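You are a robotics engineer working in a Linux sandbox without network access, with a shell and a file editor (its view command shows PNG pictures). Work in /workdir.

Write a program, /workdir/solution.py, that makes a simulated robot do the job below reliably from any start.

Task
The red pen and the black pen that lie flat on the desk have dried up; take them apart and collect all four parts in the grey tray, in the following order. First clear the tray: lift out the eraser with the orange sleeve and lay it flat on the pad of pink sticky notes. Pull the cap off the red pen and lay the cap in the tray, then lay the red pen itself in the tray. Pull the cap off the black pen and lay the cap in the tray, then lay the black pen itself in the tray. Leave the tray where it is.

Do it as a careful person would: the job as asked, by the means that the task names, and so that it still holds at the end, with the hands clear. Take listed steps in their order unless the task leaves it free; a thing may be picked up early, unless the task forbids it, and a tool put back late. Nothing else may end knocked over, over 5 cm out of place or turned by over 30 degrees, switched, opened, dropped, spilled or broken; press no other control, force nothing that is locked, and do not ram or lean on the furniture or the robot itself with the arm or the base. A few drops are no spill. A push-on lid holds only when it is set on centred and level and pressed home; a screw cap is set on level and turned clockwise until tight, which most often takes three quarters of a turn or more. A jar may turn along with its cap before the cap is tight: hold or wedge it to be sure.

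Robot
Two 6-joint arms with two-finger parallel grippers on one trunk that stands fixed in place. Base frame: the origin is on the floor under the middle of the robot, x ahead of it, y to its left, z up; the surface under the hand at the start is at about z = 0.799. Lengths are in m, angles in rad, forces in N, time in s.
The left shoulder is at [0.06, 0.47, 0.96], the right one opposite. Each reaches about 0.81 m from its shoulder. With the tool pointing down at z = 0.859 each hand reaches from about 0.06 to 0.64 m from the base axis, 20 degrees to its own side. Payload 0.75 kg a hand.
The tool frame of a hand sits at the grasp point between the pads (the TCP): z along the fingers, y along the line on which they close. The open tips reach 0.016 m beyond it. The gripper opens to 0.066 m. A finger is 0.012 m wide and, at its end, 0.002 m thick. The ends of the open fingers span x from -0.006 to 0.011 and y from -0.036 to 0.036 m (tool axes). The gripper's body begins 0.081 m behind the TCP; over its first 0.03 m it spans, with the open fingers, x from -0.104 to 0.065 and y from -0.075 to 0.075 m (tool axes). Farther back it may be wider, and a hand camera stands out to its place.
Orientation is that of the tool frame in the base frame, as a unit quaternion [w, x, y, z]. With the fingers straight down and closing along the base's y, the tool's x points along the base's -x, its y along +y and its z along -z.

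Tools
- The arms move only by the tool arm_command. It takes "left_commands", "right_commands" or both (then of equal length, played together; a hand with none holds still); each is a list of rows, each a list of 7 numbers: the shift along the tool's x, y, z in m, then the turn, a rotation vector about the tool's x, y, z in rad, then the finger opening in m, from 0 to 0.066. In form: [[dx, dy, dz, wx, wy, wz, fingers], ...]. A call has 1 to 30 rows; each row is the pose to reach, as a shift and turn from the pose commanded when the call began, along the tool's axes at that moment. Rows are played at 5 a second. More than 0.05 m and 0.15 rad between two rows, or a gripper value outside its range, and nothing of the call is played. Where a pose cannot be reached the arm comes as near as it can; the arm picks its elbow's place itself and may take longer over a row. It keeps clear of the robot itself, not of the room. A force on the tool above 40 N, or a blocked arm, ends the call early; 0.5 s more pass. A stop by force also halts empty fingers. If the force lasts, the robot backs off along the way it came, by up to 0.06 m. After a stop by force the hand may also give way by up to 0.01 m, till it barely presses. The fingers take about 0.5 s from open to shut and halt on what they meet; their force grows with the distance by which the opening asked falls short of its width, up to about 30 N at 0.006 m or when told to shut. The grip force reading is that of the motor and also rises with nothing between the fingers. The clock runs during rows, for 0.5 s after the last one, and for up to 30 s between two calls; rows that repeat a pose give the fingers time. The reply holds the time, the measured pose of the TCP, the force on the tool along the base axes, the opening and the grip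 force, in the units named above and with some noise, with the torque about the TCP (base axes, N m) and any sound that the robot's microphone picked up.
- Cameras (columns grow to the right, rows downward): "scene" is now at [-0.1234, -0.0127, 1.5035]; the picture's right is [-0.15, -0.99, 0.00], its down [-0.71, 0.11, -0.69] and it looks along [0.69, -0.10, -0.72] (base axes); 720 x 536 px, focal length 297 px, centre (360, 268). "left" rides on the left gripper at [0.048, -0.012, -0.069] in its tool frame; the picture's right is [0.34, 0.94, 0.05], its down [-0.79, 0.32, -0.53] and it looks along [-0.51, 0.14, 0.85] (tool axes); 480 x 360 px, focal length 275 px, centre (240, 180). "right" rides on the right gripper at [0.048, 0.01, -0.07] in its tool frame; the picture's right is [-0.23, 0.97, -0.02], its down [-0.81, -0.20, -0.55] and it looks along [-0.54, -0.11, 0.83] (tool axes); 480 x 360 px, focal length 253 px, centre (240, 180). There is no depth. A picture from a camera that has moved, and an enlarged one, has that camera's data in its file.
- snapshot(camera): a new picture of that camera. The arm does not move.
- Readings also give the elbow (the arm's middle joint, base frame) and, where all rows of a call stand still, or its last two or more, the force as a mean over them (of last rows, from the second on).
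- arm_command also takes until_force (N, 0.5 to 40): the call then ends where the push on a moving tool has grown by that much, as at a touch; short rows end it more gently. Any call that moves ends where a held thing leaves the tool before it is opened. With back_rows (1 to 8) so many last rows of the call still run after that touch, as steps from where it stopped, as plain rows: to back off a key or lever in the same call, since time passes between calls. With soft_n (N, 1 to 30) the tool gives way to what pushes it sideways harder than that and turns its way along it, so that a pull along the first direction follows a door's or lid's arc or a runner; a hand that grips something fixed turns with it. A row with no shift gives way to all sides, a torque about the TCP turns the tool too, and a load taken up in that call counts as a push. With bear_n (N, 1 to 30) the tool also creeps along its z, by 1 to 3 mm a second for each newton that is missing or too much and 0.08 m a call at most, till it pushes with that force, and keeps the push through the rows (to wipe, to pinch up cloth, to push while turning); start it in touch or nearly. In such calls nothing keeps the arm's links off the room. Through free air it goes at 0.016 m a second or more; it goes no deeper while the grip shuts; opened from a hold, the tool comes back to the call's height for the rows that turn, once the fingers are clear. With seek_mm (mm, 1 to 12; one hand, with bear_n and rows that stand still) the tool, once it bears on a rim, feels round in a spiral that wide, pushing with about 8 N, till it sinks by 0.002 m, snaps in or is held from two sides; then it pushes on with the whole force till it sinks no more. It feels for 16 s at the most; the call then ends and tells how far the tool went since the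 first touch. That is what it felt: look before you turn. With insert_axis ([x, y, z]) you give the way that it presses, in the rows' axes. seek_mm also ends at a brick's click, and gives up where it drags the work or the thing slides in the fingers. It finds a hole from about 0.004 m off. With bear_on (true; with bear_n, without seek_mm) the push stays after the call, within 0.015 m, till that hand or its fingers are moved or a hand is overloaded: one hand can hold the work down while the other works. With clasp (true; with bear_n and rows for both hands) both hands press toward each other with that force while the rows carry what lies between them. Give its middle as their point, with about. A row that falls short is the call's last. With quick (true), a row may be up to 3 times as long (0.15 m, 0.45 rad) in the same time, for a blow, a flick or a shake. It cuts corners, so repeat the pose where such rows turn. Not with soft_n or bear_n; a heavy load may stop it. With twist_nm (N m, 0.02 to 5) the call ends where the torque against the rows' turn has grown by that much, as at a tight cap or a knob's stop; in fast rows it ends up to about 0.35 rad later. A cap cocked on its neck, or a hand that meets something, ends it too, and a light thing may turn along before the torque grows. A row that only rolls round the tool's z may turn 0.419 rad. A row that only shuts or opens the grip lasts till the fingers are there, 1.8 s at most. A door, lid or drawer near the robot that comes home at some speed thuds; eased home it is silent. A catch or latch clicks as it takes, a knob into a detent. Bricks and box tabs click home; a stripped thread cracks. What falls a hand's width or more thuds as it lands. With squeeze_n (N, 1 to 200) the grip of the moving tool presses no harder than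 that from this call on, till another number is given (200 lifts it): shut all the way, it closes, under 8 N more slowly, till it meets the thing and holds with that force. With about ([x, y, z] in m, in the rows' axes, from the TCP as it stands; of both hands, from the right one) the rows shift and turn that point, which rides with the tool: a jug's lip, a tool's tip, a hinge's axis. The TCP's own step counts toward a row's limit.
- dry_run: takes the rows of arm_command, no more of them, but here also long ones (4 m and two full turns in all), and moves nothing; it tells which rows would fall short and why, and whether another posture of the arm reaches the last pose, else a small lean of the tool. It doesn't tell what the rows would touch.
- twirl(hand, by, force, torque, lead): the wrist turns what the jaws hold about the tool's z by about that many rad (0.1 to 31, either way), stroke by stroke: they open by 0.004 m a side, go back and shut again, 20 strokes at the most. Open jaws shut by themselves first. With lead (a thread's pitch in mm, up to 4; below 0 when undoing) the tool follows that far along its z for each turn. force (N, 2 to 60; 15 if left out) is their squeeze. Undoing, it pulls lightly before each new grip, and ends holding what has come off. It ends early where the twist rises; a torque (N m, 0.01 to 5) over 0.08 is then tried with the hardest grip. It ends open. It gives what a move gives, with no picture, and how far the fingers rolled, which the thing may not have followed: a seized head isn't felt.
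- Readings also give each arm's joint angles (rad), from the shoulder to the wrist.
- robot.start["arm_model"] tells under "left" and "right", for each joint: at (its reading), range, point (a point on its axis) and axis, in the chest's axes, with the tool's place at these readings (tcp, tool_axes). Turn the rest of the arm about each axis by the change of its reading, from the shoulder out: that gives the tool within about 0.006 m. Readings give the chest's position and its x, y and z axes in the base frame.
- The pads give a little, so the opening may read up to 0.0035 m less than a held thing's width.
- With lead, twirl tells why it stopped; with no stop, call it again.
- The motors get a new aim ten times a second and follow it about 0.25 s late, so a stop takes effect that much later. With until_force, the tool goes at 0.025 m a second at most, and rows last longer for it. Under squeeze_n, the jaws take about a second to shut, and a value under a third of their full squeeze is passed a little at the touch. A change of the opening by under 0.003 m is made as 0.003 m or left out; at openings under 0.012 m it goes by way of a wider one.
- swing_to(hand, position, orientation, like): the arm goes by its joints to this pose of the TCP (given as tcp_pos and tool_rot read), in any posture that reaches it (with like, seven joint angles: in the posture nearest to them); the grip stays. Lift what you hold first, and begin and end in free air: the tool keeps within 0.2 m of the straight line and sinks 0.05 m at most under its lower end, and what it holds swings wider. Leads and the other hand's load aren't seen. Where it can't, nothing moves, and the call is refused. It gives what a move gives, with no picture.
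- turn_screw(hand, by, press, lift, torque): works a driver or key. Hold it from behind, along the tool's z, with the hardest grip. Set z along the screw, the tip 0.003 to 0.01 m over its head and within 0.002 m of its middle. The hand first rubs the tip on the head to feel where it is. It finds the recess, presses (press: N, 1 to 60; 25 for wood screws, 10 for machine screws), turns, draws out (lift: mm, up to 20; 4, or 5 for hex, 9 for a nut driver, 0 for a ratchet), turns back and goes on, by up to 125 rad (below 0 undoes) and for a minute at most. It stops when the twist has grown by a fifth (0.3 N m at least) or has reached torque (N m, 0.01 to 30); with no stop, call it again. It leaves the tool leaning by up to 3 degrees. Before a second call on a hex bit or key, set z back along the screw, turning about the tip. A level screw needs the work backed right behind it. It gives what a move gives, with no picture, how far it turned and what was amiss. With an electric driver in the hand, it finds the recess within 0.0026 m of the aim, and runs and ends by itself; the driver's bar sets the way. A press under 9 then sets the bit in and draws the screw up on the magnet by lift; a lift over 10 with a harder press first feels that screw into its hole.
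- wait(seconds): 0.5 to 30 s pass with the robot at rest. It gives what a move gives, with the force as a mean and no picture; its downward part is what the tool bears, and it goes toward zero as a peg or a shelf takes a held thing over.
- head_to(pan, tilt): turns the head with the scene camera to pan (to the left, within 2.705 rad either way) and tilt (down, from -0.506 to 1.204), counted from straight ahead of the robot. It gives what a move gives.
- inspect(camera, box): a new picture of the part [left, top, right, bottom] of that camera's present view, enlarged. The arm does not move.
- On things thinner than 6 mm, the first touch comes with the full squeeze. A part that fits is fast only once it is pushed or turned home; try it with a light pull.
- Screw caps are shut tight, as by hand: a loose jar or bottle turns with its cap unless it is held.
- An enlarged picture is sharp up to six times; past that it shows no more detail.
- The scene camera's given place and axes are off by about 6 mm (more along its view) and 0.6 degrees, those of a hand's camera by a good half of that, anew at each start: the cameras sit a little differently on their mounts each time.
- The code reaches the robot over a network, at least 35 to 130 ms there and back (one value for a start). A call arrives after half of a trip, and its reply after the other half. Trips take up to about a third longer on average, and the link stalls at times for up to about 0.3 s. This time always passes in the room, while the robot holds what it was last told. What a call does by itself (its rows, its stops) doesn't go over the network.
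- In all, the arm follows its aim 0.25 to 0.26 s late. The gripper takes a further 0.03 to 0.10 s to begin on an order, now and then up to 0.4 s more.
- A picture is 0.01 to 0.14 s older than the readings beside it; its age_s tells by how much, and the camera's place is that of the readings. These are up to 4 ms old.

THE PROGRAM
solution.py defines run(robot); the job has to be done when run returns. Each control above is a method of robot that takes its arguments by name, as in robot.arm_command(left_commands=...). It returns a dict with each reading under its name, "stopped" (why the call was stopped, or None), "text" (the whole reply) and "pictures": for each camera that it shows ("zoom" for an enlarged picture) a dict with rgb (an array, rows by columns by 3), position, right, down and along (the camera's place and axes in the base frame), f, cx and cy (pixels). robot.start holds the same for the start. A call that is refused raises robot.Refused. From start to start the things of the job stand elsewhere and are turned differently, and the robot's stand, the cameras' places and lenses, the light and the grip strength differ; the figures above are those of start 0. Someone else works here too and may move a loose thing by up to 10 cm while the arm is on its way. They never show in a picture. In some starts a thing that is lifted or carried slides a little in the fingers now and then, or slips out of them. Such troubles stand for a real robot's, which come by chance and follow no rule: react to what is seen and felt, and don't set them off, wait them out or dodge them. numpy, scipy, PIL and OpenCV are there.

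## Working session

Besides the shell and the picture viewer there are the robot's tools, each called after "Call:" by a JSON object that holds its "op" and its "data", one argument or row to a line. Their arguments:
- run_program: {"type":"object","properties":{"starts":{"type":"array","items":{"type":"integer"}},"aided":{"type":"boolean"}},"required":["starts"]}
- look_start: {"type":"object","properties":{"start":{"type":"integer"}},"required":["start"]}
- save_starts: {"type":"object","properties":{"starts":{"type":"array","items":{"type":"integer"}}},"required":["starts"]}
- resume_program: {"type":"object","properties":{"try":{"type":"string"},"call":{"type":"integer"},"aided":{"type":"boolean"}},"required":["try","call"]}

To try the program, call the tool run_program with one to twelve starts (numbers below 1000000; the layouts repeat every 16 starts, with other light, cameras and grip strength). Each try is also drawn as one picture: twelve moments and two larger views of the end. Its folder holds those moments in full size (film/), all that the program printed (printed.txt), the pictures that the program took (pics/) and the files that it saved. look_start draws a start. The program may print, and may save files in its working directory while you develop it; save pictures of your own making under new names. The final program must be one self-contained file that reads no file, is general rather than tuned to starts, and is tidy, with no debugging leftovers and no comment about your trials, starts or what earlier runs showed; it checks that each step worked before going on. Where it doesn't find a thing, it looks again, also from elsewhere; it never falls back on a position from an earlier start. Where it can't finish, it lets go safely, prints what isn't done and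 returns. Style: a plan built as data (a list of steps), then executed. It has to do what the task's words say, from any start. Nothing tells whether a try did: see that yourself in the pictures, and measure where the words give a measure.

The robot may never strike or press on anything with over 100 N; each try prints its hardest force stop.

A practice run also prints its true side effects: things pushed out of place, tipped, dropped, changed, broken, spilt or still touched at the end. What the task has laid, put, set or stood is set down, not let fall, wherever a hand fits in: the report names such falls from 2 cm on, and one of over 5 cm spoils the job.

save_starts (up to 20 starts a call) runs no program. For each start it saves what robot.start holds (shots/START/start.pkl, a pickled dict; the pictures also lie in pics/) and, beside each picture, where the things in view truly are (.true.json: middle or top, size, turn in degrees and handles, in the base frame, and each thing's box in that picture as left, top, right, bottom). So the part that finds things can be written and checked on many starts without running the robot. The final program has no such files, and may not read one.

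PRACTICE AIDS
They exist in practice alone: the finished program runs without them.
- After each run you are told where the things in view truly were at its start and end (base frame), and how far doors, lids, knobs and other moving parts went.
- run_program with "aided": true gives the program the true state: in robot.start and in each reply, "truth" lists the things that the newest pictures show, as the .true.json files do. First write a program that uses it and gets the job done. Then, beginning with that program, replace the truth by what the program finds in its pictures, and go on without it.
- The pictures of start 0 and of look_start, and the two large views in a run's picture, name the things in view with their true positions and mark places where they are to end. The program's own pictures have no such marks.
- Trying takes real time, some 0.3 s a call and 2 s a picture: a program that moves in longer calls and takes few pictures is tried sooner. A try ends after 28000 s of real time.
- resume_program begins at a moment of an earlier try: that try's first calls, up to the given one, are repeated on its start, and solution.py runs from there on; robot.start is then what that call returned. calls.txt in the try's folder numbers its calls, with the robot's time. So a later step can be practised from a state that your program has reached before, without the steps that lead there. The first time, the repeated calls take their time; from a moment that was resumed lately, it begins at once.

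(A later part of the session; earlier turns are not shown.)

```bash
cd /workdir && ls && ls runs && ls runs/007_start0 && wc -l src/*.py && cat src/a_head.py src/b_see.py
```

```text
build.py
dev
pics
runs
shots
solution.py
src
start0
tr.py
002_start0
003_start3
004_start1
004_start15
004_start2
004_start4
004_start6
004_start8
007_start0
calls.txt
film
film.png
pics
printed.txt
solution.py
trace.txt
views.pkl
   41 src/a_head.py
  381 src/b_see.py
  196 src/c_arm.py
  169 src/d_plan.py
  387 src/e_job.py
   25 src/z_trace.py
 1199 total
"""Clear the tray, take the red and the black pen apart and collect the four parts in it.

Things are measured in enlarged pictures of the scene camera, whose frame is the working
frame. A hand finds its true pose in that frame by matching the desk's grain in its own
camera. The tray lies near the end of the arms' reach, so the hands work leaning outward,
and a thing that one hand cannot take all the way is passed on by way of the desk.
"""
import itertools
from dataclasses import dataclass, replace
from functools import cached_property

import cv2
import numpy as np
from scipy.ndimage import map_coordinates
from scipy.optimize import least_squares
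from scipy.spatial.transform import Rotation

PLAN = [
    ("lay", "eraser", "pad"),
    ("uncap", "red"),
    ("lay", "red cap", "tray"),
    ("lay", "red barrel", "tray"),
    ("uncap", "black"),
    ("lay", "black cap", "tray"),
    ("lay", "black barrel", "tray"),
]

ATTEMPTS = 8                            # for each step of the plan
UP = np.array([0.0, 0.0, 1.0])
TIP = np.array([0.007, 0.0, 0.016])     # lowest point of the leaning fingers, tool frame
ROUGH_DESK = np.array([0.52, 0.0, 0.8])  # where the scene camera first looks for the work
TRAY_FLOOR = 0.004
TRAY_WALL = 0.003
CARRY = 0.042                           # fingertips over the desk, with a load
TRAVEL = 0.075                          # fingertips over the desk, empty


class Setback(Exception):
    """An attempt did not work out; the step starts again with a new look."""


# ---------------------------------------------------------------- geometry

def turn(rotvec):
    return Rotation.from_rotvec(rotvec).as_matrix()


def rotvec_of(matrix):
    return Rotation.from_matrix(matrix).as_rotvec()


def wrap(angle, period=2 * np.pi):
    return (angle + period / 2) % period - period / 2


def direction(angle):
    return np.stack([np.cos(angle), np.sin(angle)], axis=-1)


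def spin(xy, angle):
    """Turn plane points about the origin; points and angles broadcast."""
    x, y, c, s = xy[..., 0], xy[..., 1], np.cos(angle), np.sin(angle)
    return np.stack([c * x - s * y, s * x + c * y], axis=-1)


def at_height(xy, z):
    xy = np.asarray(xy, float)
    return np.concatenate([xy, np.broadcast_to(z, xy.shape[:-1])[..., None]], axis=-1)


def combinations(*values):
    return np.array(list(itertools.product(*values)), float)


def ramp(value, zero, one):
    return np.clip((value - zero) / (one - zero), 0, 1)


def blur(image, sigma):
    return cv2.GaussianBlur(image, (0, 0), sigma)


# ---------------------------------------------------------------- things

@dataclass(frozen=True)
class Shape:
    """Usual size of a kind of thing, and the boxes of its colour by which it is known."""
    length: float
    width: float
    height: float
    boxes: tuple        # (from, to along the axis, width, low and high outline, ends that show)
    spread: float       # share by which the size may differ
    grips: tuple = ()   # places along the axis where it may be taken, the best first


SHAPES = {
    "tray": Shape(0.150, 0.100, 0.022, ((-0.075, 0.075, 0.100, 0.004, 0.022, (-1, 1)),), 0.07),
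    "pad": Shape(0.076, 0.076, 0.010, ((-0.038, 0.038, 0.076, 0, 0.010, (-1, 1)),), 0.13),
    "eraser": Shape(0.062, 0.022, 0.012, ((-0.0275, 0.01, 0.0215, 0.0115, 0.0115, (-1, 1)),), 0.14,
                    (-0.003, -0.009, 0.006)),
    "cap": Shape(0.046, 0.012, 0.012, ((-0.023, 0.023, 0.0115, 0.004, 0.008, (-1, 1)),), 0.06,
                 (0.0,)),
    "barrel": Shape(0.130, 0.008, 0.008, ((-0.065, -0.057, 0.007, 0.003, 0.005, (-1, 1)),
                                          (-0.032, 0.059, 0.005, 0.003, 0.005, (-1, 1))), 0.06,
                    (0.0, -0.015, 0.015)),
    "pen": Shape(0.140, 0.012, 0.012, ((-0.070, -0.062, 0.007, 0.003, 0.005, (-1,)),
                                       (-0.037, 0.020, 0.005, 0.004, 0.006, ()),
                                       (0.024, 0.070, 0.0115, 0.004, 0.008, (1,))), 0.06,
                 (0.005,)),
}


@dataclass(frozen=True)
class Thing:
    """A thing as it lies: its middle, the direction of its long axis and what height it lies on."""
    name: str
    xy: np.ndarray
    yaw: float
    z: float
    scale: float = 1.0
    score: float = 0.0

    @property
    def kind(self):
        return kind_of(self.name)

    @property
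    def shape(self):
        return SHAPES[self.kind]

    @property
    def half(self):
        return np.array([self.shape.length, self.shape.width]) * self.scale / 2

    @property
    def top(self):
        return self.z + self.shape.height * self.scale

    @property
    def floor(self):
        """Height at which other things lie on or in it."""
        return self.z + TRAY_FLOOR if self.kind == "tray" else self.top

    def local(self, xy):
        return spin(xy - self.xy, -self.yaw)

    def distance(self, xy):
        """How far plane points lie outside its outline; below zero inside."""
        beyond = np.abs(self.local(xy)) - self.half
        return np.linalg.norm(np.maximum(beyond, 0), axis=-1) + np.minimum(beyond.max(axis=-1), 0)

    def axis(self, count=9):
        return self.xy + np.linspace(-1, 1, count)[:, None] * self.half[0] * direction(self.yaw)


def kind_of(name):
    return name.split()[-1]


def colour_of(name):
    return {"tray": "grey", "pad": "pink", "eraser": "orange"}.get(name, name.split()[0])


# ---------------------------------------------------------------- pictures

class View:
    """A picture with its pinhole camera."""

    def __init__(self, picture):
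        self.rgb = np.asarray(picture["rgb"], np.float32)
        self.position = np.array(picture["position"], float)
        self.axes = turn(rotvec_of(np.column_stack([picture[k] for k in ("right", "down", "along")])))
        self.f = picture["f"]
        self.centre = np.array([picture["cx"], picture["cy"]]) - 0.5
        self.clear = np.ones(self.rgb.shape[:2], np.float32)    # zero where fingers are in the way

    def project(self, points):
        seen = (points - self.position) @ self.axes
        return self.centre + self.f * seen[..., :2] / np.maximum(seen[..., 2:], 1e-3)

    def on_plane(self, pixels, z):
        rays = at_height((pixels - self.centre) / self.f, 1.0) @ self.axes.T
        return self.position[:2] + rays[:, :2] * (z - self.position[2]) / np.minimum(rays[:, 2:], -1e-3)

    def sample(self, image, points):
        """Values of an image of this view at a table of points in space; zero outside of it."""
        pixels = self.project(points).clip(-9999, 9999).astype(np.float32)
        parts = [pixels[i:i + 20000] for i in range(0, len(pixels), 20000)]
        return np.concatenate([cv2.remap(image, part, None, cv2.INTER_LINEAR) for part in parts])

    @cached_property
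    def brightness(self):
        return np.log(self.rgb[..., 0] + self.rgb[..., 1] + 20)

    @cached_property
    def wood(self):
        """One on bare desk, zero elsewhere."""
        r, g, b = cv2.split(blur(self.rgb, 1.2) + 1)
        mask = ((b < 0.6 * g) & (g > 0.48 * r) & (g < 1.05 * r)).astype(np.uint8)
        mask = cv2.morphologyEx(mask, cv2.MORPH_CLOSE, np.ones((5, 5), np.uint8))
        mask = cv2.morphologyEx(mask, cv2.MORPH_OPEN, np.ones((9, 9), np.uint8))
        return cv2.erode(mask, np.ones((7, 7), np.uint8)) * self.clear

    @cached_property
    def colours(self):
        """How much each pixel looks like each colour, judged against the desk in the same light."""
        rgb = blur(self.rgb, 0.8)
        bare = rgb[self.wood > 0]
        desk = np.median(bare if len(bare) > 500 else rgb.reshape(-1, 3), axis=0) + 1
        gain = np.float32([1 / desk[0], 0.7 / desk[1], 0.7 / desk[1]])
        r, g, b = cv2.split(rgb * gain + 0.04)
        green, blue = g / r, b / g
        desk_blue = float(desk[2] * gain[2] + 0.04) / 0.74
        pale = ramp(blue, desk_blue + 0.15, desk_blue + 0.35)
        return {
            "red": ramp(green, 0.66, 0.48) * pale,
            "black": ramp(green, 0.75, 0.88) * ramp(g, 0.75, 0.5),
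            "orange": ramp(green, 0.66, 0.56) * ramp(blue, 0.7, 0.55) * ramp(r, 0.6, 0.9),
            "grey": ramp(green, 0.8, 0.9) * pale * ramp(g, 0.35, 0.5),
            "pink": ramp(green, 0.88, 0.82) * ramp(green, 0.45, 0.55) * pale * ramp(b, 0.25, 0.45),
        }


def outline(shape):
    """Points on the edges of a shape's boxes: x, y, outward normal, low, high, which edge."""
    rows = []
    for index, (first, last, width, low, high, ends) in enumerate(shape.boxes):
        for side in (-1, 1):
            count = int(np.clip((last - first) / 0.005, 2, 10))
            rows += [(x, side * width / 2, 0, side, low, high, index)
                     for x in np.linspace(first, last, 2 * count + 1)[1::2]]
        for end in ends:
            rows += [(last if end > 0 else first, y, end, 0, low, high, index)
                     for y in np.linspace(-0.3, 0.3, 4 if width < 0.03 else 8) * width]
    return np.array(rows)


def edge_contrast(view, name, poses, z, depths):
    """For poses (x, y, yaw, scale): colour inside less colour outside at each outline point,
    and whether the view shows that point."""
    edges = outline(SHAPES[kind_of(name)])
    yaw = poses[:, 2:3]
    xy = poses[:, None, :2] + spin(edges[:, :2] * poses[:, None, 3:], yaw)
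    normal = spin(edges[:, 2:4], yaw)
    far_side = np.sum(normal * (xy - view.position[:2]), axis=-1) > 0
    height = z + np.where(far_side, edges[:, 5], edges[:, 4])
    colour = view.colours[colour_of(name)]
    contrast = 0
    for depth in depths:
        contrast += view.sample(colour, at_height(xy - depth * normal, height))
        contrast -= view.sample(colour, at_height(xy + depth * normal, height))
    shown = view.sample(view.clear, at_height(xy + max(depths) * normal, height)) > 0.99
    return contrast / len(depths) * shown, shown


def find(view, name, z, allowed):
    """The best match for a thing lying at height z, with its middle where allowed(xy) holds."""
    shape = SHAPES[kind_of(name)]
    step = float(np.clip(shape.width / 8, 0.002, 0.008))
    rows, columns = np.nonzero(view.colours[colour_of(name)] * view.clear > 0.6)
    cells = view.on_plane(np.column_stack([columns, rows]), z + shape.height / 2)
    cells = np.unique(np.round(cells[allowed(cells)] / step), axis=0)
    if not len(cells):
        return None
    if not shape.grips:     # the middle of the tray or the pad may be covered
        cells = np.unique((cells[:, None] + combinations((-2, 0, 2), (-2, 0, 2))).reshape(-1, 2), axis=0)
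    cells = cells * step

    def rate(poses, depths):
        return edge_contrast(view, name, poses, z, depths)[0].mean(axis=1)

    # Cells amid a patch of the colour that is much larger than the thing are no candidates.
    ring = cells[:, None] + direction(np.arange(12) * np.pi / 6) * (1.1 * shape.width + 0.005)
    crowding = view.sample(view.colours[colour_of(name)], at_height(ring, z)).mean(axis=1)
    cells = cells[np.argsort(crowding)[:900]]
    yaws = np.arange(0, 2 * np.pi, 2.5 * step / shape.length)
    scores = np.array([rate(np.column_stack([cells, np.tile([yaw, 1.0], (len(cells), 1))]), [1.2 * step])
                       for yaw in yaws])
    moves = combinations(*[(0, -1, 1)] * 4) * [1, 1, 2 / shape.length, 2 / shape.length]
    best = None
    for _ in range(4):
        turned, cell = np.unravel_index(scores.argmax(), scores.shape)
        pose = np.array([*cells[cell], yaws[turned], 1.0])
        scores[np.ix_(np.abs(wrap(yaws - pose[2])) < 0.5,
                      np.linalg.norm(cells - pose[:2], axis=1) < 5 * step)] = -1
        for size in np.geomspace(0.7 * step, 0.0002, 14):
            poses = pose + moves * size
            poses[:, 3] = poses[:, 3].clip(1 - shape.spread, 1 + shape.spread)
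            pose = poses[rate(poses, np.array([0.5, 1, 1.5, 2.2]) * max(size, 0.001)).argmax()]
        score = float(rate(pose[None], [0.002])[0])
        if allowed(pose[None, :2])[0] and (best is None or score > best.score):
            best = Thing(name, pose[:2], float(wrap(pose[2])), z, float(pose[3]), score)
    return bare_end_first(view, best) if best and name == "eraser" else best


def bare_end_first(view, eraser):
    """The sleeve fits either way round; the white rubber that sticks out of it decides."""
    first, last = eraser.shape.boxes[0][:2]
    other_way = replace(eraser, xy=eraser.xy + (first + last) * eraser.scale * direction(eraser.yaw),
                        yaw=wrap(eraser.yaw + np.pi))

    def whiteness(guess):
        spots = np.array([combinations(np.linspace(0.018, 0.027, 5), (-y, y)) for y in (0.008, 0.014)])
        inside, beside = view.sample(blur(view.rgb[..., 1], 1.0),
                                     at_height(guess.xy + spin(spots * guess.scale, guess.yaw), guess.top))
        return np.mean(inside - beside)

    return max((eraser, other_way), key=whiteness)


def mount_error(pictures, opening):
    """Shift of a hand camera from its given place, in tool axes, told by where it sees the
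    open fingertips. The pictures are (view, tcp, tool axes) before different backgrounds."""
    cell = 0.0002
    xs, ys = np.arange(-0.03, 0.025, cell), np.arange(-0.062, 0.062, cell)
    plane = at_height(np.stack(np.meshgrid(xs, ys, indexing="ij"), axis=-1), TIP[2])
    image = np.max([view.sample(view.brightness, tcp + plane @ axes.T) for view, tcp, axes in pictures], axis=0)
    view, tcp, axes = pictures[0]
    camera = (view.position - tcp) @ axes
    corners = []
    for side in (-1, 1):
        slant = (opening / 2 - side * camera[1]) / (camera[0] + 0.008)
        rim = np.array([(-0.018, 0.008 * slant), (-0.01, 0), (0, 0), (-0.0028, 0.008)]) * [1, side]
        tips = combinations(*[np.arange(-0.011, 0.011, cell)] * 2) + [TIP[0], side * opening / 2]
        contrast = np.zeros(len(tips))
        for a, b in zip(rim, rim[1:]):
            outward = spin((b - a) / np.linalg.norm(b - a), -side * np.pi / 2)
            for share, sign in itertools.product(np.linspace(0.1, 0.9, 6), (-1, 1)):
                points = tips + a + share * (b - a) + sign * 0.0004 * outward
                contrast += sign * map_coordinates(image, ((points - [xs[0], ys[0]]) / cell).T, order=1)
        corners.append(tips[contrast.argmax()])
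    stretch = opening / (corners[1][1] - corners[0][1])
    error = TIP - (at_height(np.mean(corners, axis=0), TIP[2]) - camera) * stretch - camera
    return error if np.linalg.norm(error) < 0.012 else np.zeros(3)


def grain(brightness, mask, size):
    """Pattern of a top view at one size of detail, freed from shading."""
    def local_mean(image, sigma):
        return blur(image * mask, sigma) / (blur(mask, sigma) + 1e-4)
    detail = local_mean(brightness, size) - local_mean(brightness, 3 * size)
    return detail / np.sqrt(local_mean(detail ** 2, 6 * size) + 0.008 ** 2) * mask


class DeskMap:
    """Top view of the desk's grain, in cells of a millimetre."""
    CORNER = np.array([0.1, -0.7])
    CELL = 0.001
    DETAIL = (5, 5, 2.5, 1.3)

    def __init__(self, view, z):
        self.z = z
        cells = np.stack(np.meshgrid(np.arange(950), np.arange(1400), indexing="ij"), axis=-1)
        self.points = at_height(self.CORNER + cells * self.CELL, z).astype(np.float32)
        self.bare = (view.sample(view.wood, self.points) > 0.99).astype(np.float32)
        brightness = view.sample(view.brightness, self.points)
        self.grain = {size: grain(brightness, self.bare, size) for size in set(self.DETAIL)}

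    def patch(self, view, size, count):
        """Rays of a view that meet bare desk, in the camera's axes, and the grain they see."""
        middle = (view.position[:2] + 0.15 * view.axes[:2, 2] - self.CORNER) / self.CELL
        window = tuple(slice(max(int(m) - 300, 0), int(m) + 300) for m in middle)
        points = self.points[window]
        rays = points - view.position
        footprint = np.sum(rays ** 2, axis=-1) / (view.position[2] - self.z) / view.f
        mask = (view.sample(view.wood, points) > 0.99) * (footprint < 0.0016 * max(size, 2)) * self.bare[window]
        usable = mask > 0
        if usable.sum() < 1500:
            return None
        pattern = grain(view.sample(blur(view.brightness, 1.0), points), mask, size)
        weight = np.cumsum(1 / footprint[usable])
        chosen = np.searchsorted(weight, np.linspace(0, weight[-1], count, endpoint=False))
        return rays[usable][chosen] @ view.axes, pattern[usable][chosen]

    def align(self, view, pivot, degrees):
        """Move a view until its grain meets the map's. Gives the turn about the pivot and the
        shift that this took, or None, with the view as it was, where nothing fits."""
        position, axes = view.position, view.axes

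        def placed(change):
            rotation = turn(change[:3])
            return pivot + rotation @ (position - pivot) + change[3:], rotation @ axes

        def expected(change):
            origin, rotation = placed(change)
            world = rays @ rotation.T
            hits = origin[:2] + world[:, :2] * (self.z - origin[2]) / np.minimum(world[:, 2:], -1e-4)
            return map_coordinates(self.grain[size], ((hits - self.CORNER) / self.CELL).T, order=1)

        def likeness(change):
            other = expected(change)
            return seen @ other / np.sqrt((seen @ seen) * (other @ other) + 1e-6)

        def slopes(change):
            return np.column_stack([(expected(change + step) - expected(change - step)) / (2 * step.sum())
                                    for step in np.diag(unit / 5)])

        def refined(change):
            return least_squares(lambda c: expected(c) - seen, change, slopes, x_scale=unit,
                                 loss="soft_l1", f_scale=0.7, max_nfev=20).x

        unit = np.array([0.01] * 3 + [0.002] * 3)
        guesses = combinations(*[np.radians(np.arange(-degrees, degrees + 1, 2))] * 3, [0], [0], [0])
        for size in self.DETAIL:
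            patch = self.patch(view, size, 1500 if len(guesses) > 1 else 5000)
            if patch is None:
                break
            rays, seen = patch
            change = max(map(refined, sorted(guesses, key=likeness)[-5:]), key=likeness)
            if np.linalg.norm(change[:3]) > 0.22 or np.linalg.norm(change[3:]) > 0.045:
                break
            view.position, view.axes = placed(change)
            guesses = [change]
        else:
            TRACE("align", round(likeness(change), 2), np.degrees(change[:3]), change[3:] * 1000)
            if likeness(change) > 0.4:
                return turn(change[:3]), change[3:]
        TRACE("align failed")
        view.position, view.axes = position, axes
        return None
```

```bash
cd /workdir && cat src/c_arm.py src/d_plan.py
```

```text
# ---------------------------------------------------------------- arms

FINGERS_DOWN = np.diag([-1.0, 1.0, -1.0])


def tool_axes(poses):
    """A hand's pose is x, y, z of its fingertips, then heading, sideways tilt and lean. The
    fingers point along the heading by the lean, with the hand's camera underneath."""
    return Rotation.from_euler("ZXY", poses[..., 3:] * [1, 1, -1]).as_matrix() @ FINGERS_DOWN


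def shifted(pose, ahead=0.0, up=0.0):
    return pose + [*(ahead * direction(pose[3])), up, 0, 0, 0]


def finger_points(opening, side, lengths):
    """Corners of a finger's cross sections at these lengths back from its tip, tool frame."""
    return np.array([(x, side * (opening / 2 + y), TIP[2] - back) for back in lengths
                     for x in (0.007 + 0.1 * back, -0.003 - 0.1 * back)
                     for y in (0, 0.002 + 0.8 * min(back, 0.048))])


class Link:
    """The robot, with its latest readings."""

    def __init__(self, robot):
        self.robot = robot
        self.readings = robot.start

    def call(self, control, **arguments):
        reply = getattr(self.robot, control)(**arguments)
        if "left_tcp_pos" in reply:
            self.readings = reply
        TRACE_CALL(control, arguments, reply)
        return reply


class Arm:
    SLACK = np.array([0.002, 0.016, 0.006])     # by how much waist, shoulder and elbow stop short
    SAG = 0.02                                  # by how much the tool droops under its command

    def __init__(self, link, name):
        self.link, self.name = link, name
        model = link.robot.start["arm_model"][name]
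        shoulder, elbow, wrist = np.array(model["point"])[[1, 3, 5]]
        self.shoulder = shoulder + link.readings["chest position"]
        self.side = np.sign(shoulder[1])
        self.upper, self.fore = np.linalg.norm(elbow - shoulder), np.linalg.norm(wrist - elbow)
        self.hand = np.linalg.norm(model["tcp"] - wrist)
        self.slack = np.zeros(3)
        self.opening = self.width
        self.mount = np.zeros(3)                            # true less given place of its camera
        self.offset, self.twist = np.zeros(3), np.eye(3)    # from the read pose to the true one
        self.load = None

    @property
    def width(self):
        return self.link.readings[self.name + "_width"]

    def read_frame(self):
        w, x, y, z = self.link.readings[self.name + "_tool_rot"]
        return np.array(self.link.readings[self.name + "_tcp_pos"]), Rotation.from_quat([x, y, z, w]).as_matrix()

    def frame(self):
        tcp, axes = self.read_frame()
        return tcp + self.offset, axes @ self.twist

    @property
    def pose(self):
        tcp, axes = self.frame()
        return np.r_[tcp + axes @ TIP, Rotation.from_matrix(axes @ FINGERS_DOWN).as_euler("ZXY") * [1, 1, -1]]

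    def to_read(self, poses):
        """TCP and tool axes as they read when the hand truly is at these poses."""
        axes = tool_axes(poses)
        return poses[..., :3] - axes @ TIP - self.offset, axes @ self.twist.T

    def joints(self, tcp, axes):
        """Waist, shoulder and elbow angles (upward positive), and the reach that is left."""
        wrist = tcp - self.hand * axes[..., 2] - self.shoulder
        span = np.linalg.norm(wrist, axis=-1)
        near, far = (np.arccos(np.clip((a * a + span * span - b * b) / (2 * a * span), -1, 1))
                     for a, b in ((self.upper, self.fore), (self.fore, self.upper)))
        angles = [np.arctan2(wrist[..., 1], wrist[..., 0]), np.arcsin(wrist[..., 2] / span) + near, -near - far]
        return np.stack(angles, axis=-1), self.upper + self.fore - span

    def strain(self, poses):
        """Cost of poses for a stretched arm or a straight wrist; infinite where they can't be had."""
        tcp, axes = self.to_read(poses)
        angles, spare = self.joints(tcp, axes)
        waist, slope = angles[:, 0], angles[:, 1] + angles[:, 2]
        outward, across = spin(axes[:, :2, 2], -waist).T
        bend = np.hypot(np.maximum(outward * np.sin(slope) - axes[:, 2, 2] * np.cos(slope), 0), across)
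        possible = (spare > 0.008) & (spare < 0.4) & (bend > 0.2) & (np.abs(poses[:, 3] - waist) < 1.9)
        return np.where(possible, 3 * ramp(spare, 0.035, 0.008) ** 2 + ramp(bend, 0.4, 0.2), np.inf)

    def rows(self, goal, pace):
        """Rows that ease the hand to a pose, leading each joint by its slack."""
        start = self.pose
        way = goal - start
        count = int(np.clip(np.ceil(max(np.linalg.norm(way[:3]) / pace, np.linalg.norm(way[3:]) / 0.07)), 1, 28))
        shares = np.linspace(0, 1, count + 1)[:, None]
        tcps, frames = self.to_read(start + way * (shares - 0.06 * np.sin(2 * np.pi * shares)))
        angles = self.joints(tcps, frames)[0]

        def hinges(waist):
            return np.array([UP, *[[np.sin(waist), -np.cos(waist), 0]] * 2])

        commanded = turn((self.slack + [0, self.SAG, 0]) @ hinges(angles[0, 0])) @ frames[0]
        before, rows = self.slack, [np.zeros(6)]
        for tcp, axes, (waist, lift, _), step in zip(tcps[1:], frames[1:], angles[1:], np.diff(angles, axis=0)):
            self.slack = np.clip(self.slack + self.SLACK * step / 0.002, -self.SLACK, self.SLACK)
            elbow = self.shoulder + self.upper * np.r_[np.cos(lift) * direction(waist), np.sin(lift)]
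            leads = (self.slack - before)[:, None] * hinges(waist)
            shift = tcp - tcps[0] + np.cross(leads, tcp - [self.shoulder, self.shoulder, elbow]).sum(axis=0)
            row = np.r_[shift @ commanded, rotvec_of(frames[0].T @ turn(leads.sum(axis=0)) @ axes)]
            stride = row - rows[-1]
            rows.append(rows[-1] + stride / max(1, np.linalg.norm(stride[:3]) / 0.048,
                                                np.linalg.norm(stride[3:]) / 0.14))
        return [[*row.tolist(), self.opening] for row in rows[1:]]

    def move(self, goal, pace=0.02):
        reply = self.link.call("arm_command", **{self.name + "_commands": self.rows(goal, pace)})
        TRACE("  move", self.name, goal[:3] * 1000, np.degrees(goal[3:]), "err", (self.pose - goal)[:3] * 1000, np.degrees((self.pose - goal)[3:]), reply[self.name + "_contact_force"], self.width)
        self.check_load()
        return reply

    def go(self, goal, within=0.004, pace=0.02):
        """Move to a pose and correct until the fingertips are there."""
        for _ in range(5):
            self.move(goal, pace)
            miss = self.pose - goal
            if np.linalg.norm(miss[:3]) < within and np.abs(miss[3:]).max() < 0.06:
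                return
        if np.linalg.norm(miss[:3]) > within + 0.006 or np.abs(miss[3:]).max() > 0.15:
            raise Setback(f"the {self.name} hand did not get where it was sent")

    def rise(self, z):
        """Bring the fingertips straight up to at least this height."""
        goal = np.r_[self.pose[:2], z, self.pose[3:]]
        for _ in range(3):
            if self.pose[2] < z - 0.005:
                self.move(goal, 0.012)

    def sink(self, goal, touch):
        """Lower the hand in small steps, to the pose's height or, with touch, until it rests
        lightly on what is there. Gives how far above that height it ended."""
        lag = 0.0
        for _ in range(16):
            height = self.pose[2] - goal[2]
            resting = lag > (0.002 if height < 0.002 else 0.007)
            if resting or height < (-0.006 if touch else 0.0008):
                break
            step = np.clip(height - 0.001, 0.002, 0.004) if touch else min(height, 0.004)
            self.move(shifted(goal, up=height - step))
            sunk = height - (self.pose[2] - goal[2])
            lag = lag + step - sunk if sunk < 0.4 * step else 0.0
        return self.pose[2] - goal[2]

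    def set_fingers(self, opening):
        self.opening = float(opening)
        self.link.call("arm_command", **{self.name + "_commands": [[0.0] * 6 + [self.opening]] * 3})

    def check_load(self):
        if self.load and self.width < 0.5 * self.load.width:
            name, self.load = self.load.name, None
            raise Setback(f"the {name} slipped out of the {self.name} hand")

    def view(self, picture):
        """A picture of the hand's camera, placed by the hand's true pose, the fingers left out."""
        view = View(picture)
        (read_tcp, read_axes), (tcp, axes) = self.read_frame(), self.frame()
        view.position = tcp + axes @ ((view.position - read_tcp) @ read_axes + self.mount)
        view.axes = axes @ read_axes.T @ view.axes
        for side in (-1, 1):
            corners = view.project(tcp + finger_points(self.width, side, (0, 0.048, 0.085)) @ axes.T)
            cv2.fillConvexPoly(view.clear, cv2.convexHull(corners.clip(-5000, 5000).astype(np.int32)), 0)
        view.clear = cv2.erode(view.clear, np.ones((13, 13), np.uint8))
        return view

    def snapshot(self):
        return self.link.call("snapshot", camera=self.name)["pictures"][self.name]

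    def locate(self, desk_map, degrees=4):
        """Correct the hand's pose by what its camera sees of the desk. Gives that view, and
        whether the desk was recognised in it."""
        view = self.view(self.snapshot())
        tcp, axes = self.frame()
        change = desk_map.align(view, tcp, degrees)
        if change:
            self.twist = self.read_frame()[1].T @ change[0] @ axes
            self.offset = self.offset + change[1]
        TRACE_VIEW(self.name, view, self)
        return view, change is not None


# ---------------------------------------------------------------- choosing grasps and places

LEANS = np.radians([15, 25, 32, 37, 42, 47])
PULL_LEANS = np.radians([36, 41])
PULL_GRIPS = {"barrel": -0.041, "cap": 0.047}   # along the capped pen, from its middle
PULL_STROKE = 0.065
OPEN_BY = 0.018         # fingers wider than the thing, to take it
RELEASE_BY = 0.007      # and to let go of it


@dataclass(frozen=True)
class Hold:
    """How a thing sits in a hand: where along its axis, the hand's heading against that axis,
    the hand's lean, and the width between the fingers."""
    name: str
    along: float
    skew: float
    lean: float
    width: float

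    def poses(self, rests, tilt=0.0, up=0.0):
        """Hand poses for the thing resting at (x, y, z, yaw)."""
        return np.column_stack([rests[:, :2] + self.along * direction(rests[:, 3]), rests[:, 2] + up,
                                wrap(rests[:, 3] + self.skew), np.tile([tilt, self.lean], (len(rests), 1))])


@dataclass(frozen=True)
class Route:
    cost: float
    arm: Arm
    hold: Hold
    take: np.ndarray
    leave: np.ndarray
    rest: np.ndarray


def rest_of(thing):
    return np.array([[*thing.xy, thing.z, thing.yaw]])


def gap(points, thing):
    """Free space between points and a thing; of the tray only the walls count."""
    beside = thing.distance(points[..., :2])
    if thing.kind == "tray":
        beside = np.abs(beside + TRAY_WALL / 2) - TRAY_WALL / 2
    return np.maximum(beside, points[..., 2] - thing.top)


def hand_cost(arm, poses, opening, others, desk_z):
    """Cost of hand poses: strain, lean, tilt, and nearness of fingers or camera to other things."""
    cost = arm.strain(poses) + 12 * poses[:, 4] ** 2 + 8 * (poses[:, 5] - 0.5) ** 2
    live = np.isfinite(cost)
    if not live.any():
        return cost
    fingers = np.vstack([finger_points(opening, side, (0, 0.008, 0.016, 0.024, 0.034, 0.048)) for side in (-1, 1)])
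    body = np.vstack([combinations([0.07], (-0.03, 0, 0.03), [-0.076]), combinations([0.025], (-0.075, 0.075), [-0.078])])
    points = poses[live, None, :3] + np.vstack([fingers, body]) @ tool_axes(poses[live]).transpose(0, 2, 1)
    margin = np.r_[np.full(len(fingers), 0.004), np.full(len(body), 0.008)]
    crowding = ramp(points[:, len(fingers):, 2].min(axis=1) - desk_z, 0.02, 0.005) * 10
    for thing in others:
        short = np.maximum(margin - gap(points, thing), 0).max(axis=1) / 0.004
        crowding += short ** 2 * (3 if thing.kind in ("tray", "eraser") else 0.7)
    cost[live] += crowding
    return cost


def rest_cost(name, rests, others, room):
    """Cost of resting places (x, y, z, yaw) that leave less than this room around the thing."""
    shape = SHAPES[kind_of(name)]
    along = np.linspace(-0.5, 0.5, 11)[:, None] * (shape.length - shape.width)
    points = at_height(rests[:, None, :2] + along * direction(rests[:, None, 3]), rests[:, 2:3] - 1)
    cost = np.zeros(len(rests))
    for thing in others:
        free = gap(points, thing).min(axis=1) - shape.width / 2
        cost += 4 * np.maximum(1 - free / room, 0) ** 2
        if thing.kind == "tray":
            cost[free < 0.003] = np.inf
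    return cost


def tilts_for(name):
    """Round things may be rolled about their axis; the eraser has to stay nearly flat."""
    return np.radians([0, -6, 6, -12, 12] if name == "eraser" else [0, -9, 9, -18, 18])


def holds_for(thing):
    skews = np.radians([0, -8, 8, -16, 16]) if thing.kind == "eraser" else [0.0]
    for (rank, along), half_turn, skew, lean in itertools.product(
            enumerate(thing.shape.grips), (0, np.pi), skews, LEANS):
        yield Hold(thing.name, along, half_turn + skew, lean, 2 * thing.half[1]), 0.3 * rank + 30 * skew ** 2


def best_leave(arm, hold, take, places, others, desk_z):
    """The best way for a hand to bring what it holds to one of the places (rests, costs)."""
    rests, costs = places
    options = list(itertools.product(tilts_for(hold.name), (0.001, 0.005)))
    poses = np.vstack([hold.poses(rests, tilt, up) for tilt, up in options])
    cost = np.concatenate([costs + 200 * up for _, up in options])
    cost += hand_cost(arm, poses, hold.width + RELEASE_BY, others, desk_z) + 0.2 * np.abs(poses[:, 3] - take[3])
    for index in np.argsort(cost)[:200]:
        if np.isfinite(cost[index]) and np.isfinite(arm.strain(np.linspace(take, poses[index], 9)[2:-1])).all():
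            return Route(cost[index], arm, hold, take, poses[index], rests[index % len(rests)])
    return None


def best_route(arms, thing, places, others, desk_z):
    """The best way for one of the arms to take a thing and bring it to one of the places."""
    takes = []
    for arm, (hold, dislike) in itertools.product(arms, holds_for(thing)):
        poses = np.vstack([hold.poses(rest_of(thing), tilt) for tilt in tilts_for(thing.name)])
        poses[:, 2] += np.abs(np.sin(poses[:, 4])) * (hold.width + OPEN_BY) / 2
        cost = dislike + hand_cost(arm, poses, hold.width + OPEN_BY, others, desk_z)
        cost += 20 * ((poses[:, 2] - thing.z) / thing.shape.height) ** 2
        takes.append((cost.min(), arm, hold, poses[cost.argmin()]))
    best = None
    for cost, arm, hold, take in sorted(takes, key=lambda entry: entry[0]):
        if cost >= (best.cost if best else np.inf):
            break
        route = best_leave(arm, hold, take, places, others, desk_z)
        if route and (best is None or cost + route.cost < best.cost):
            best = replace(route, cost=cost + route.cost)
    return best


def best_pull(arms, colour, rests, others, desk_z):
    """For places of a capped pen: the cost of pulling it apart there, and for each place
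    which arm takes which part how."""
    options, costs = [], []
    for pair, lean in itertools.product(itertools.permutations(arms), PULL_LEANS):
        roles = [(arm, Hold(f"{colour} {part}", along, np.pi * (along > 0), lean, SHAPES[part].width))
                 for arm, (part, along) in zip(pair, PULL_GRIPS.items())]
        cost = 0
        for arm, hold in roles:
            poses = hold.poses(rests)
            drawn = replace(hold, along=hold.along + np.sign(hold.along) * PULL_STROKE).poses(rests, up=0.012)
            cost += hand_cost(arm, poses, hold.width + OPEN_BY, others, desk_z) + 2 * arm.strain(poses)
            cost += 0.3 * hand_cost(arm, drawn, hold.width, others, desk_z)
        options.append(roles)
        costs.append(cost)
    return np.min(costs, axis=0), [options[i] for i in np.argmin(costs, axis=0)]


def usable(rests, costs, count):
    order = np.argsort(costs)[:count]
    order = order[np.isfinite(costs[order])]
    return rests[order], costs[order]


def pad_places(pad):
    yaws = np.arange(24) * np.pi / 12
    return combinations([pad.xy[0]], [pad.xy[1]], [pad.floor], pad.yaw + yaws), 0.3 * np.abs(np.cos(2 * yaws))


def tray_places(name, tray, slant, others):
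    """Places in the tray. The barrels go side by side and aslant, which leaves the most room
    at their ends, and the caps into the two corners that this leaves free."""
    away = wrap(tray.yaw + np.pi / 2, np.pi)
    wish = {"red barrel": (0.013, 0), "black barrel": (-0.005, 0),
            "red cap": (0.022, -0.04), "black cap": (-0.016, 0.04)}[name] * np.array([1, slant])
    if kind_of(name) == "barrel":
        spots = combinations(np.arange(-0.014, 0.02, 0.003), [0], np.arange(72) * np.pi / 36)
    else:
        spots = combinations(np.arange(-0.02, 0.027, 0.005), np.arange(-0.04, 0.041, 0.01), np.arange(24) * np.pi / 12)
    rests = np.column_stack([at_height(tray.xy + spin(spots[:, :2], away), tray.floor), away + spots[:, 2]])
    askew = wrap(spots[:, 2] - np.pi / 2 + slant * 0.33, np.pi) * SHAPES[kind_of(name)].length / 2
    costs = 80 * np.hypot(np.linalg.norm(spots[:, :2] - wish, axis=1), askew)
    return usable(rests, costs + rest_cost(name, rests, others, 0.011), 400)
```

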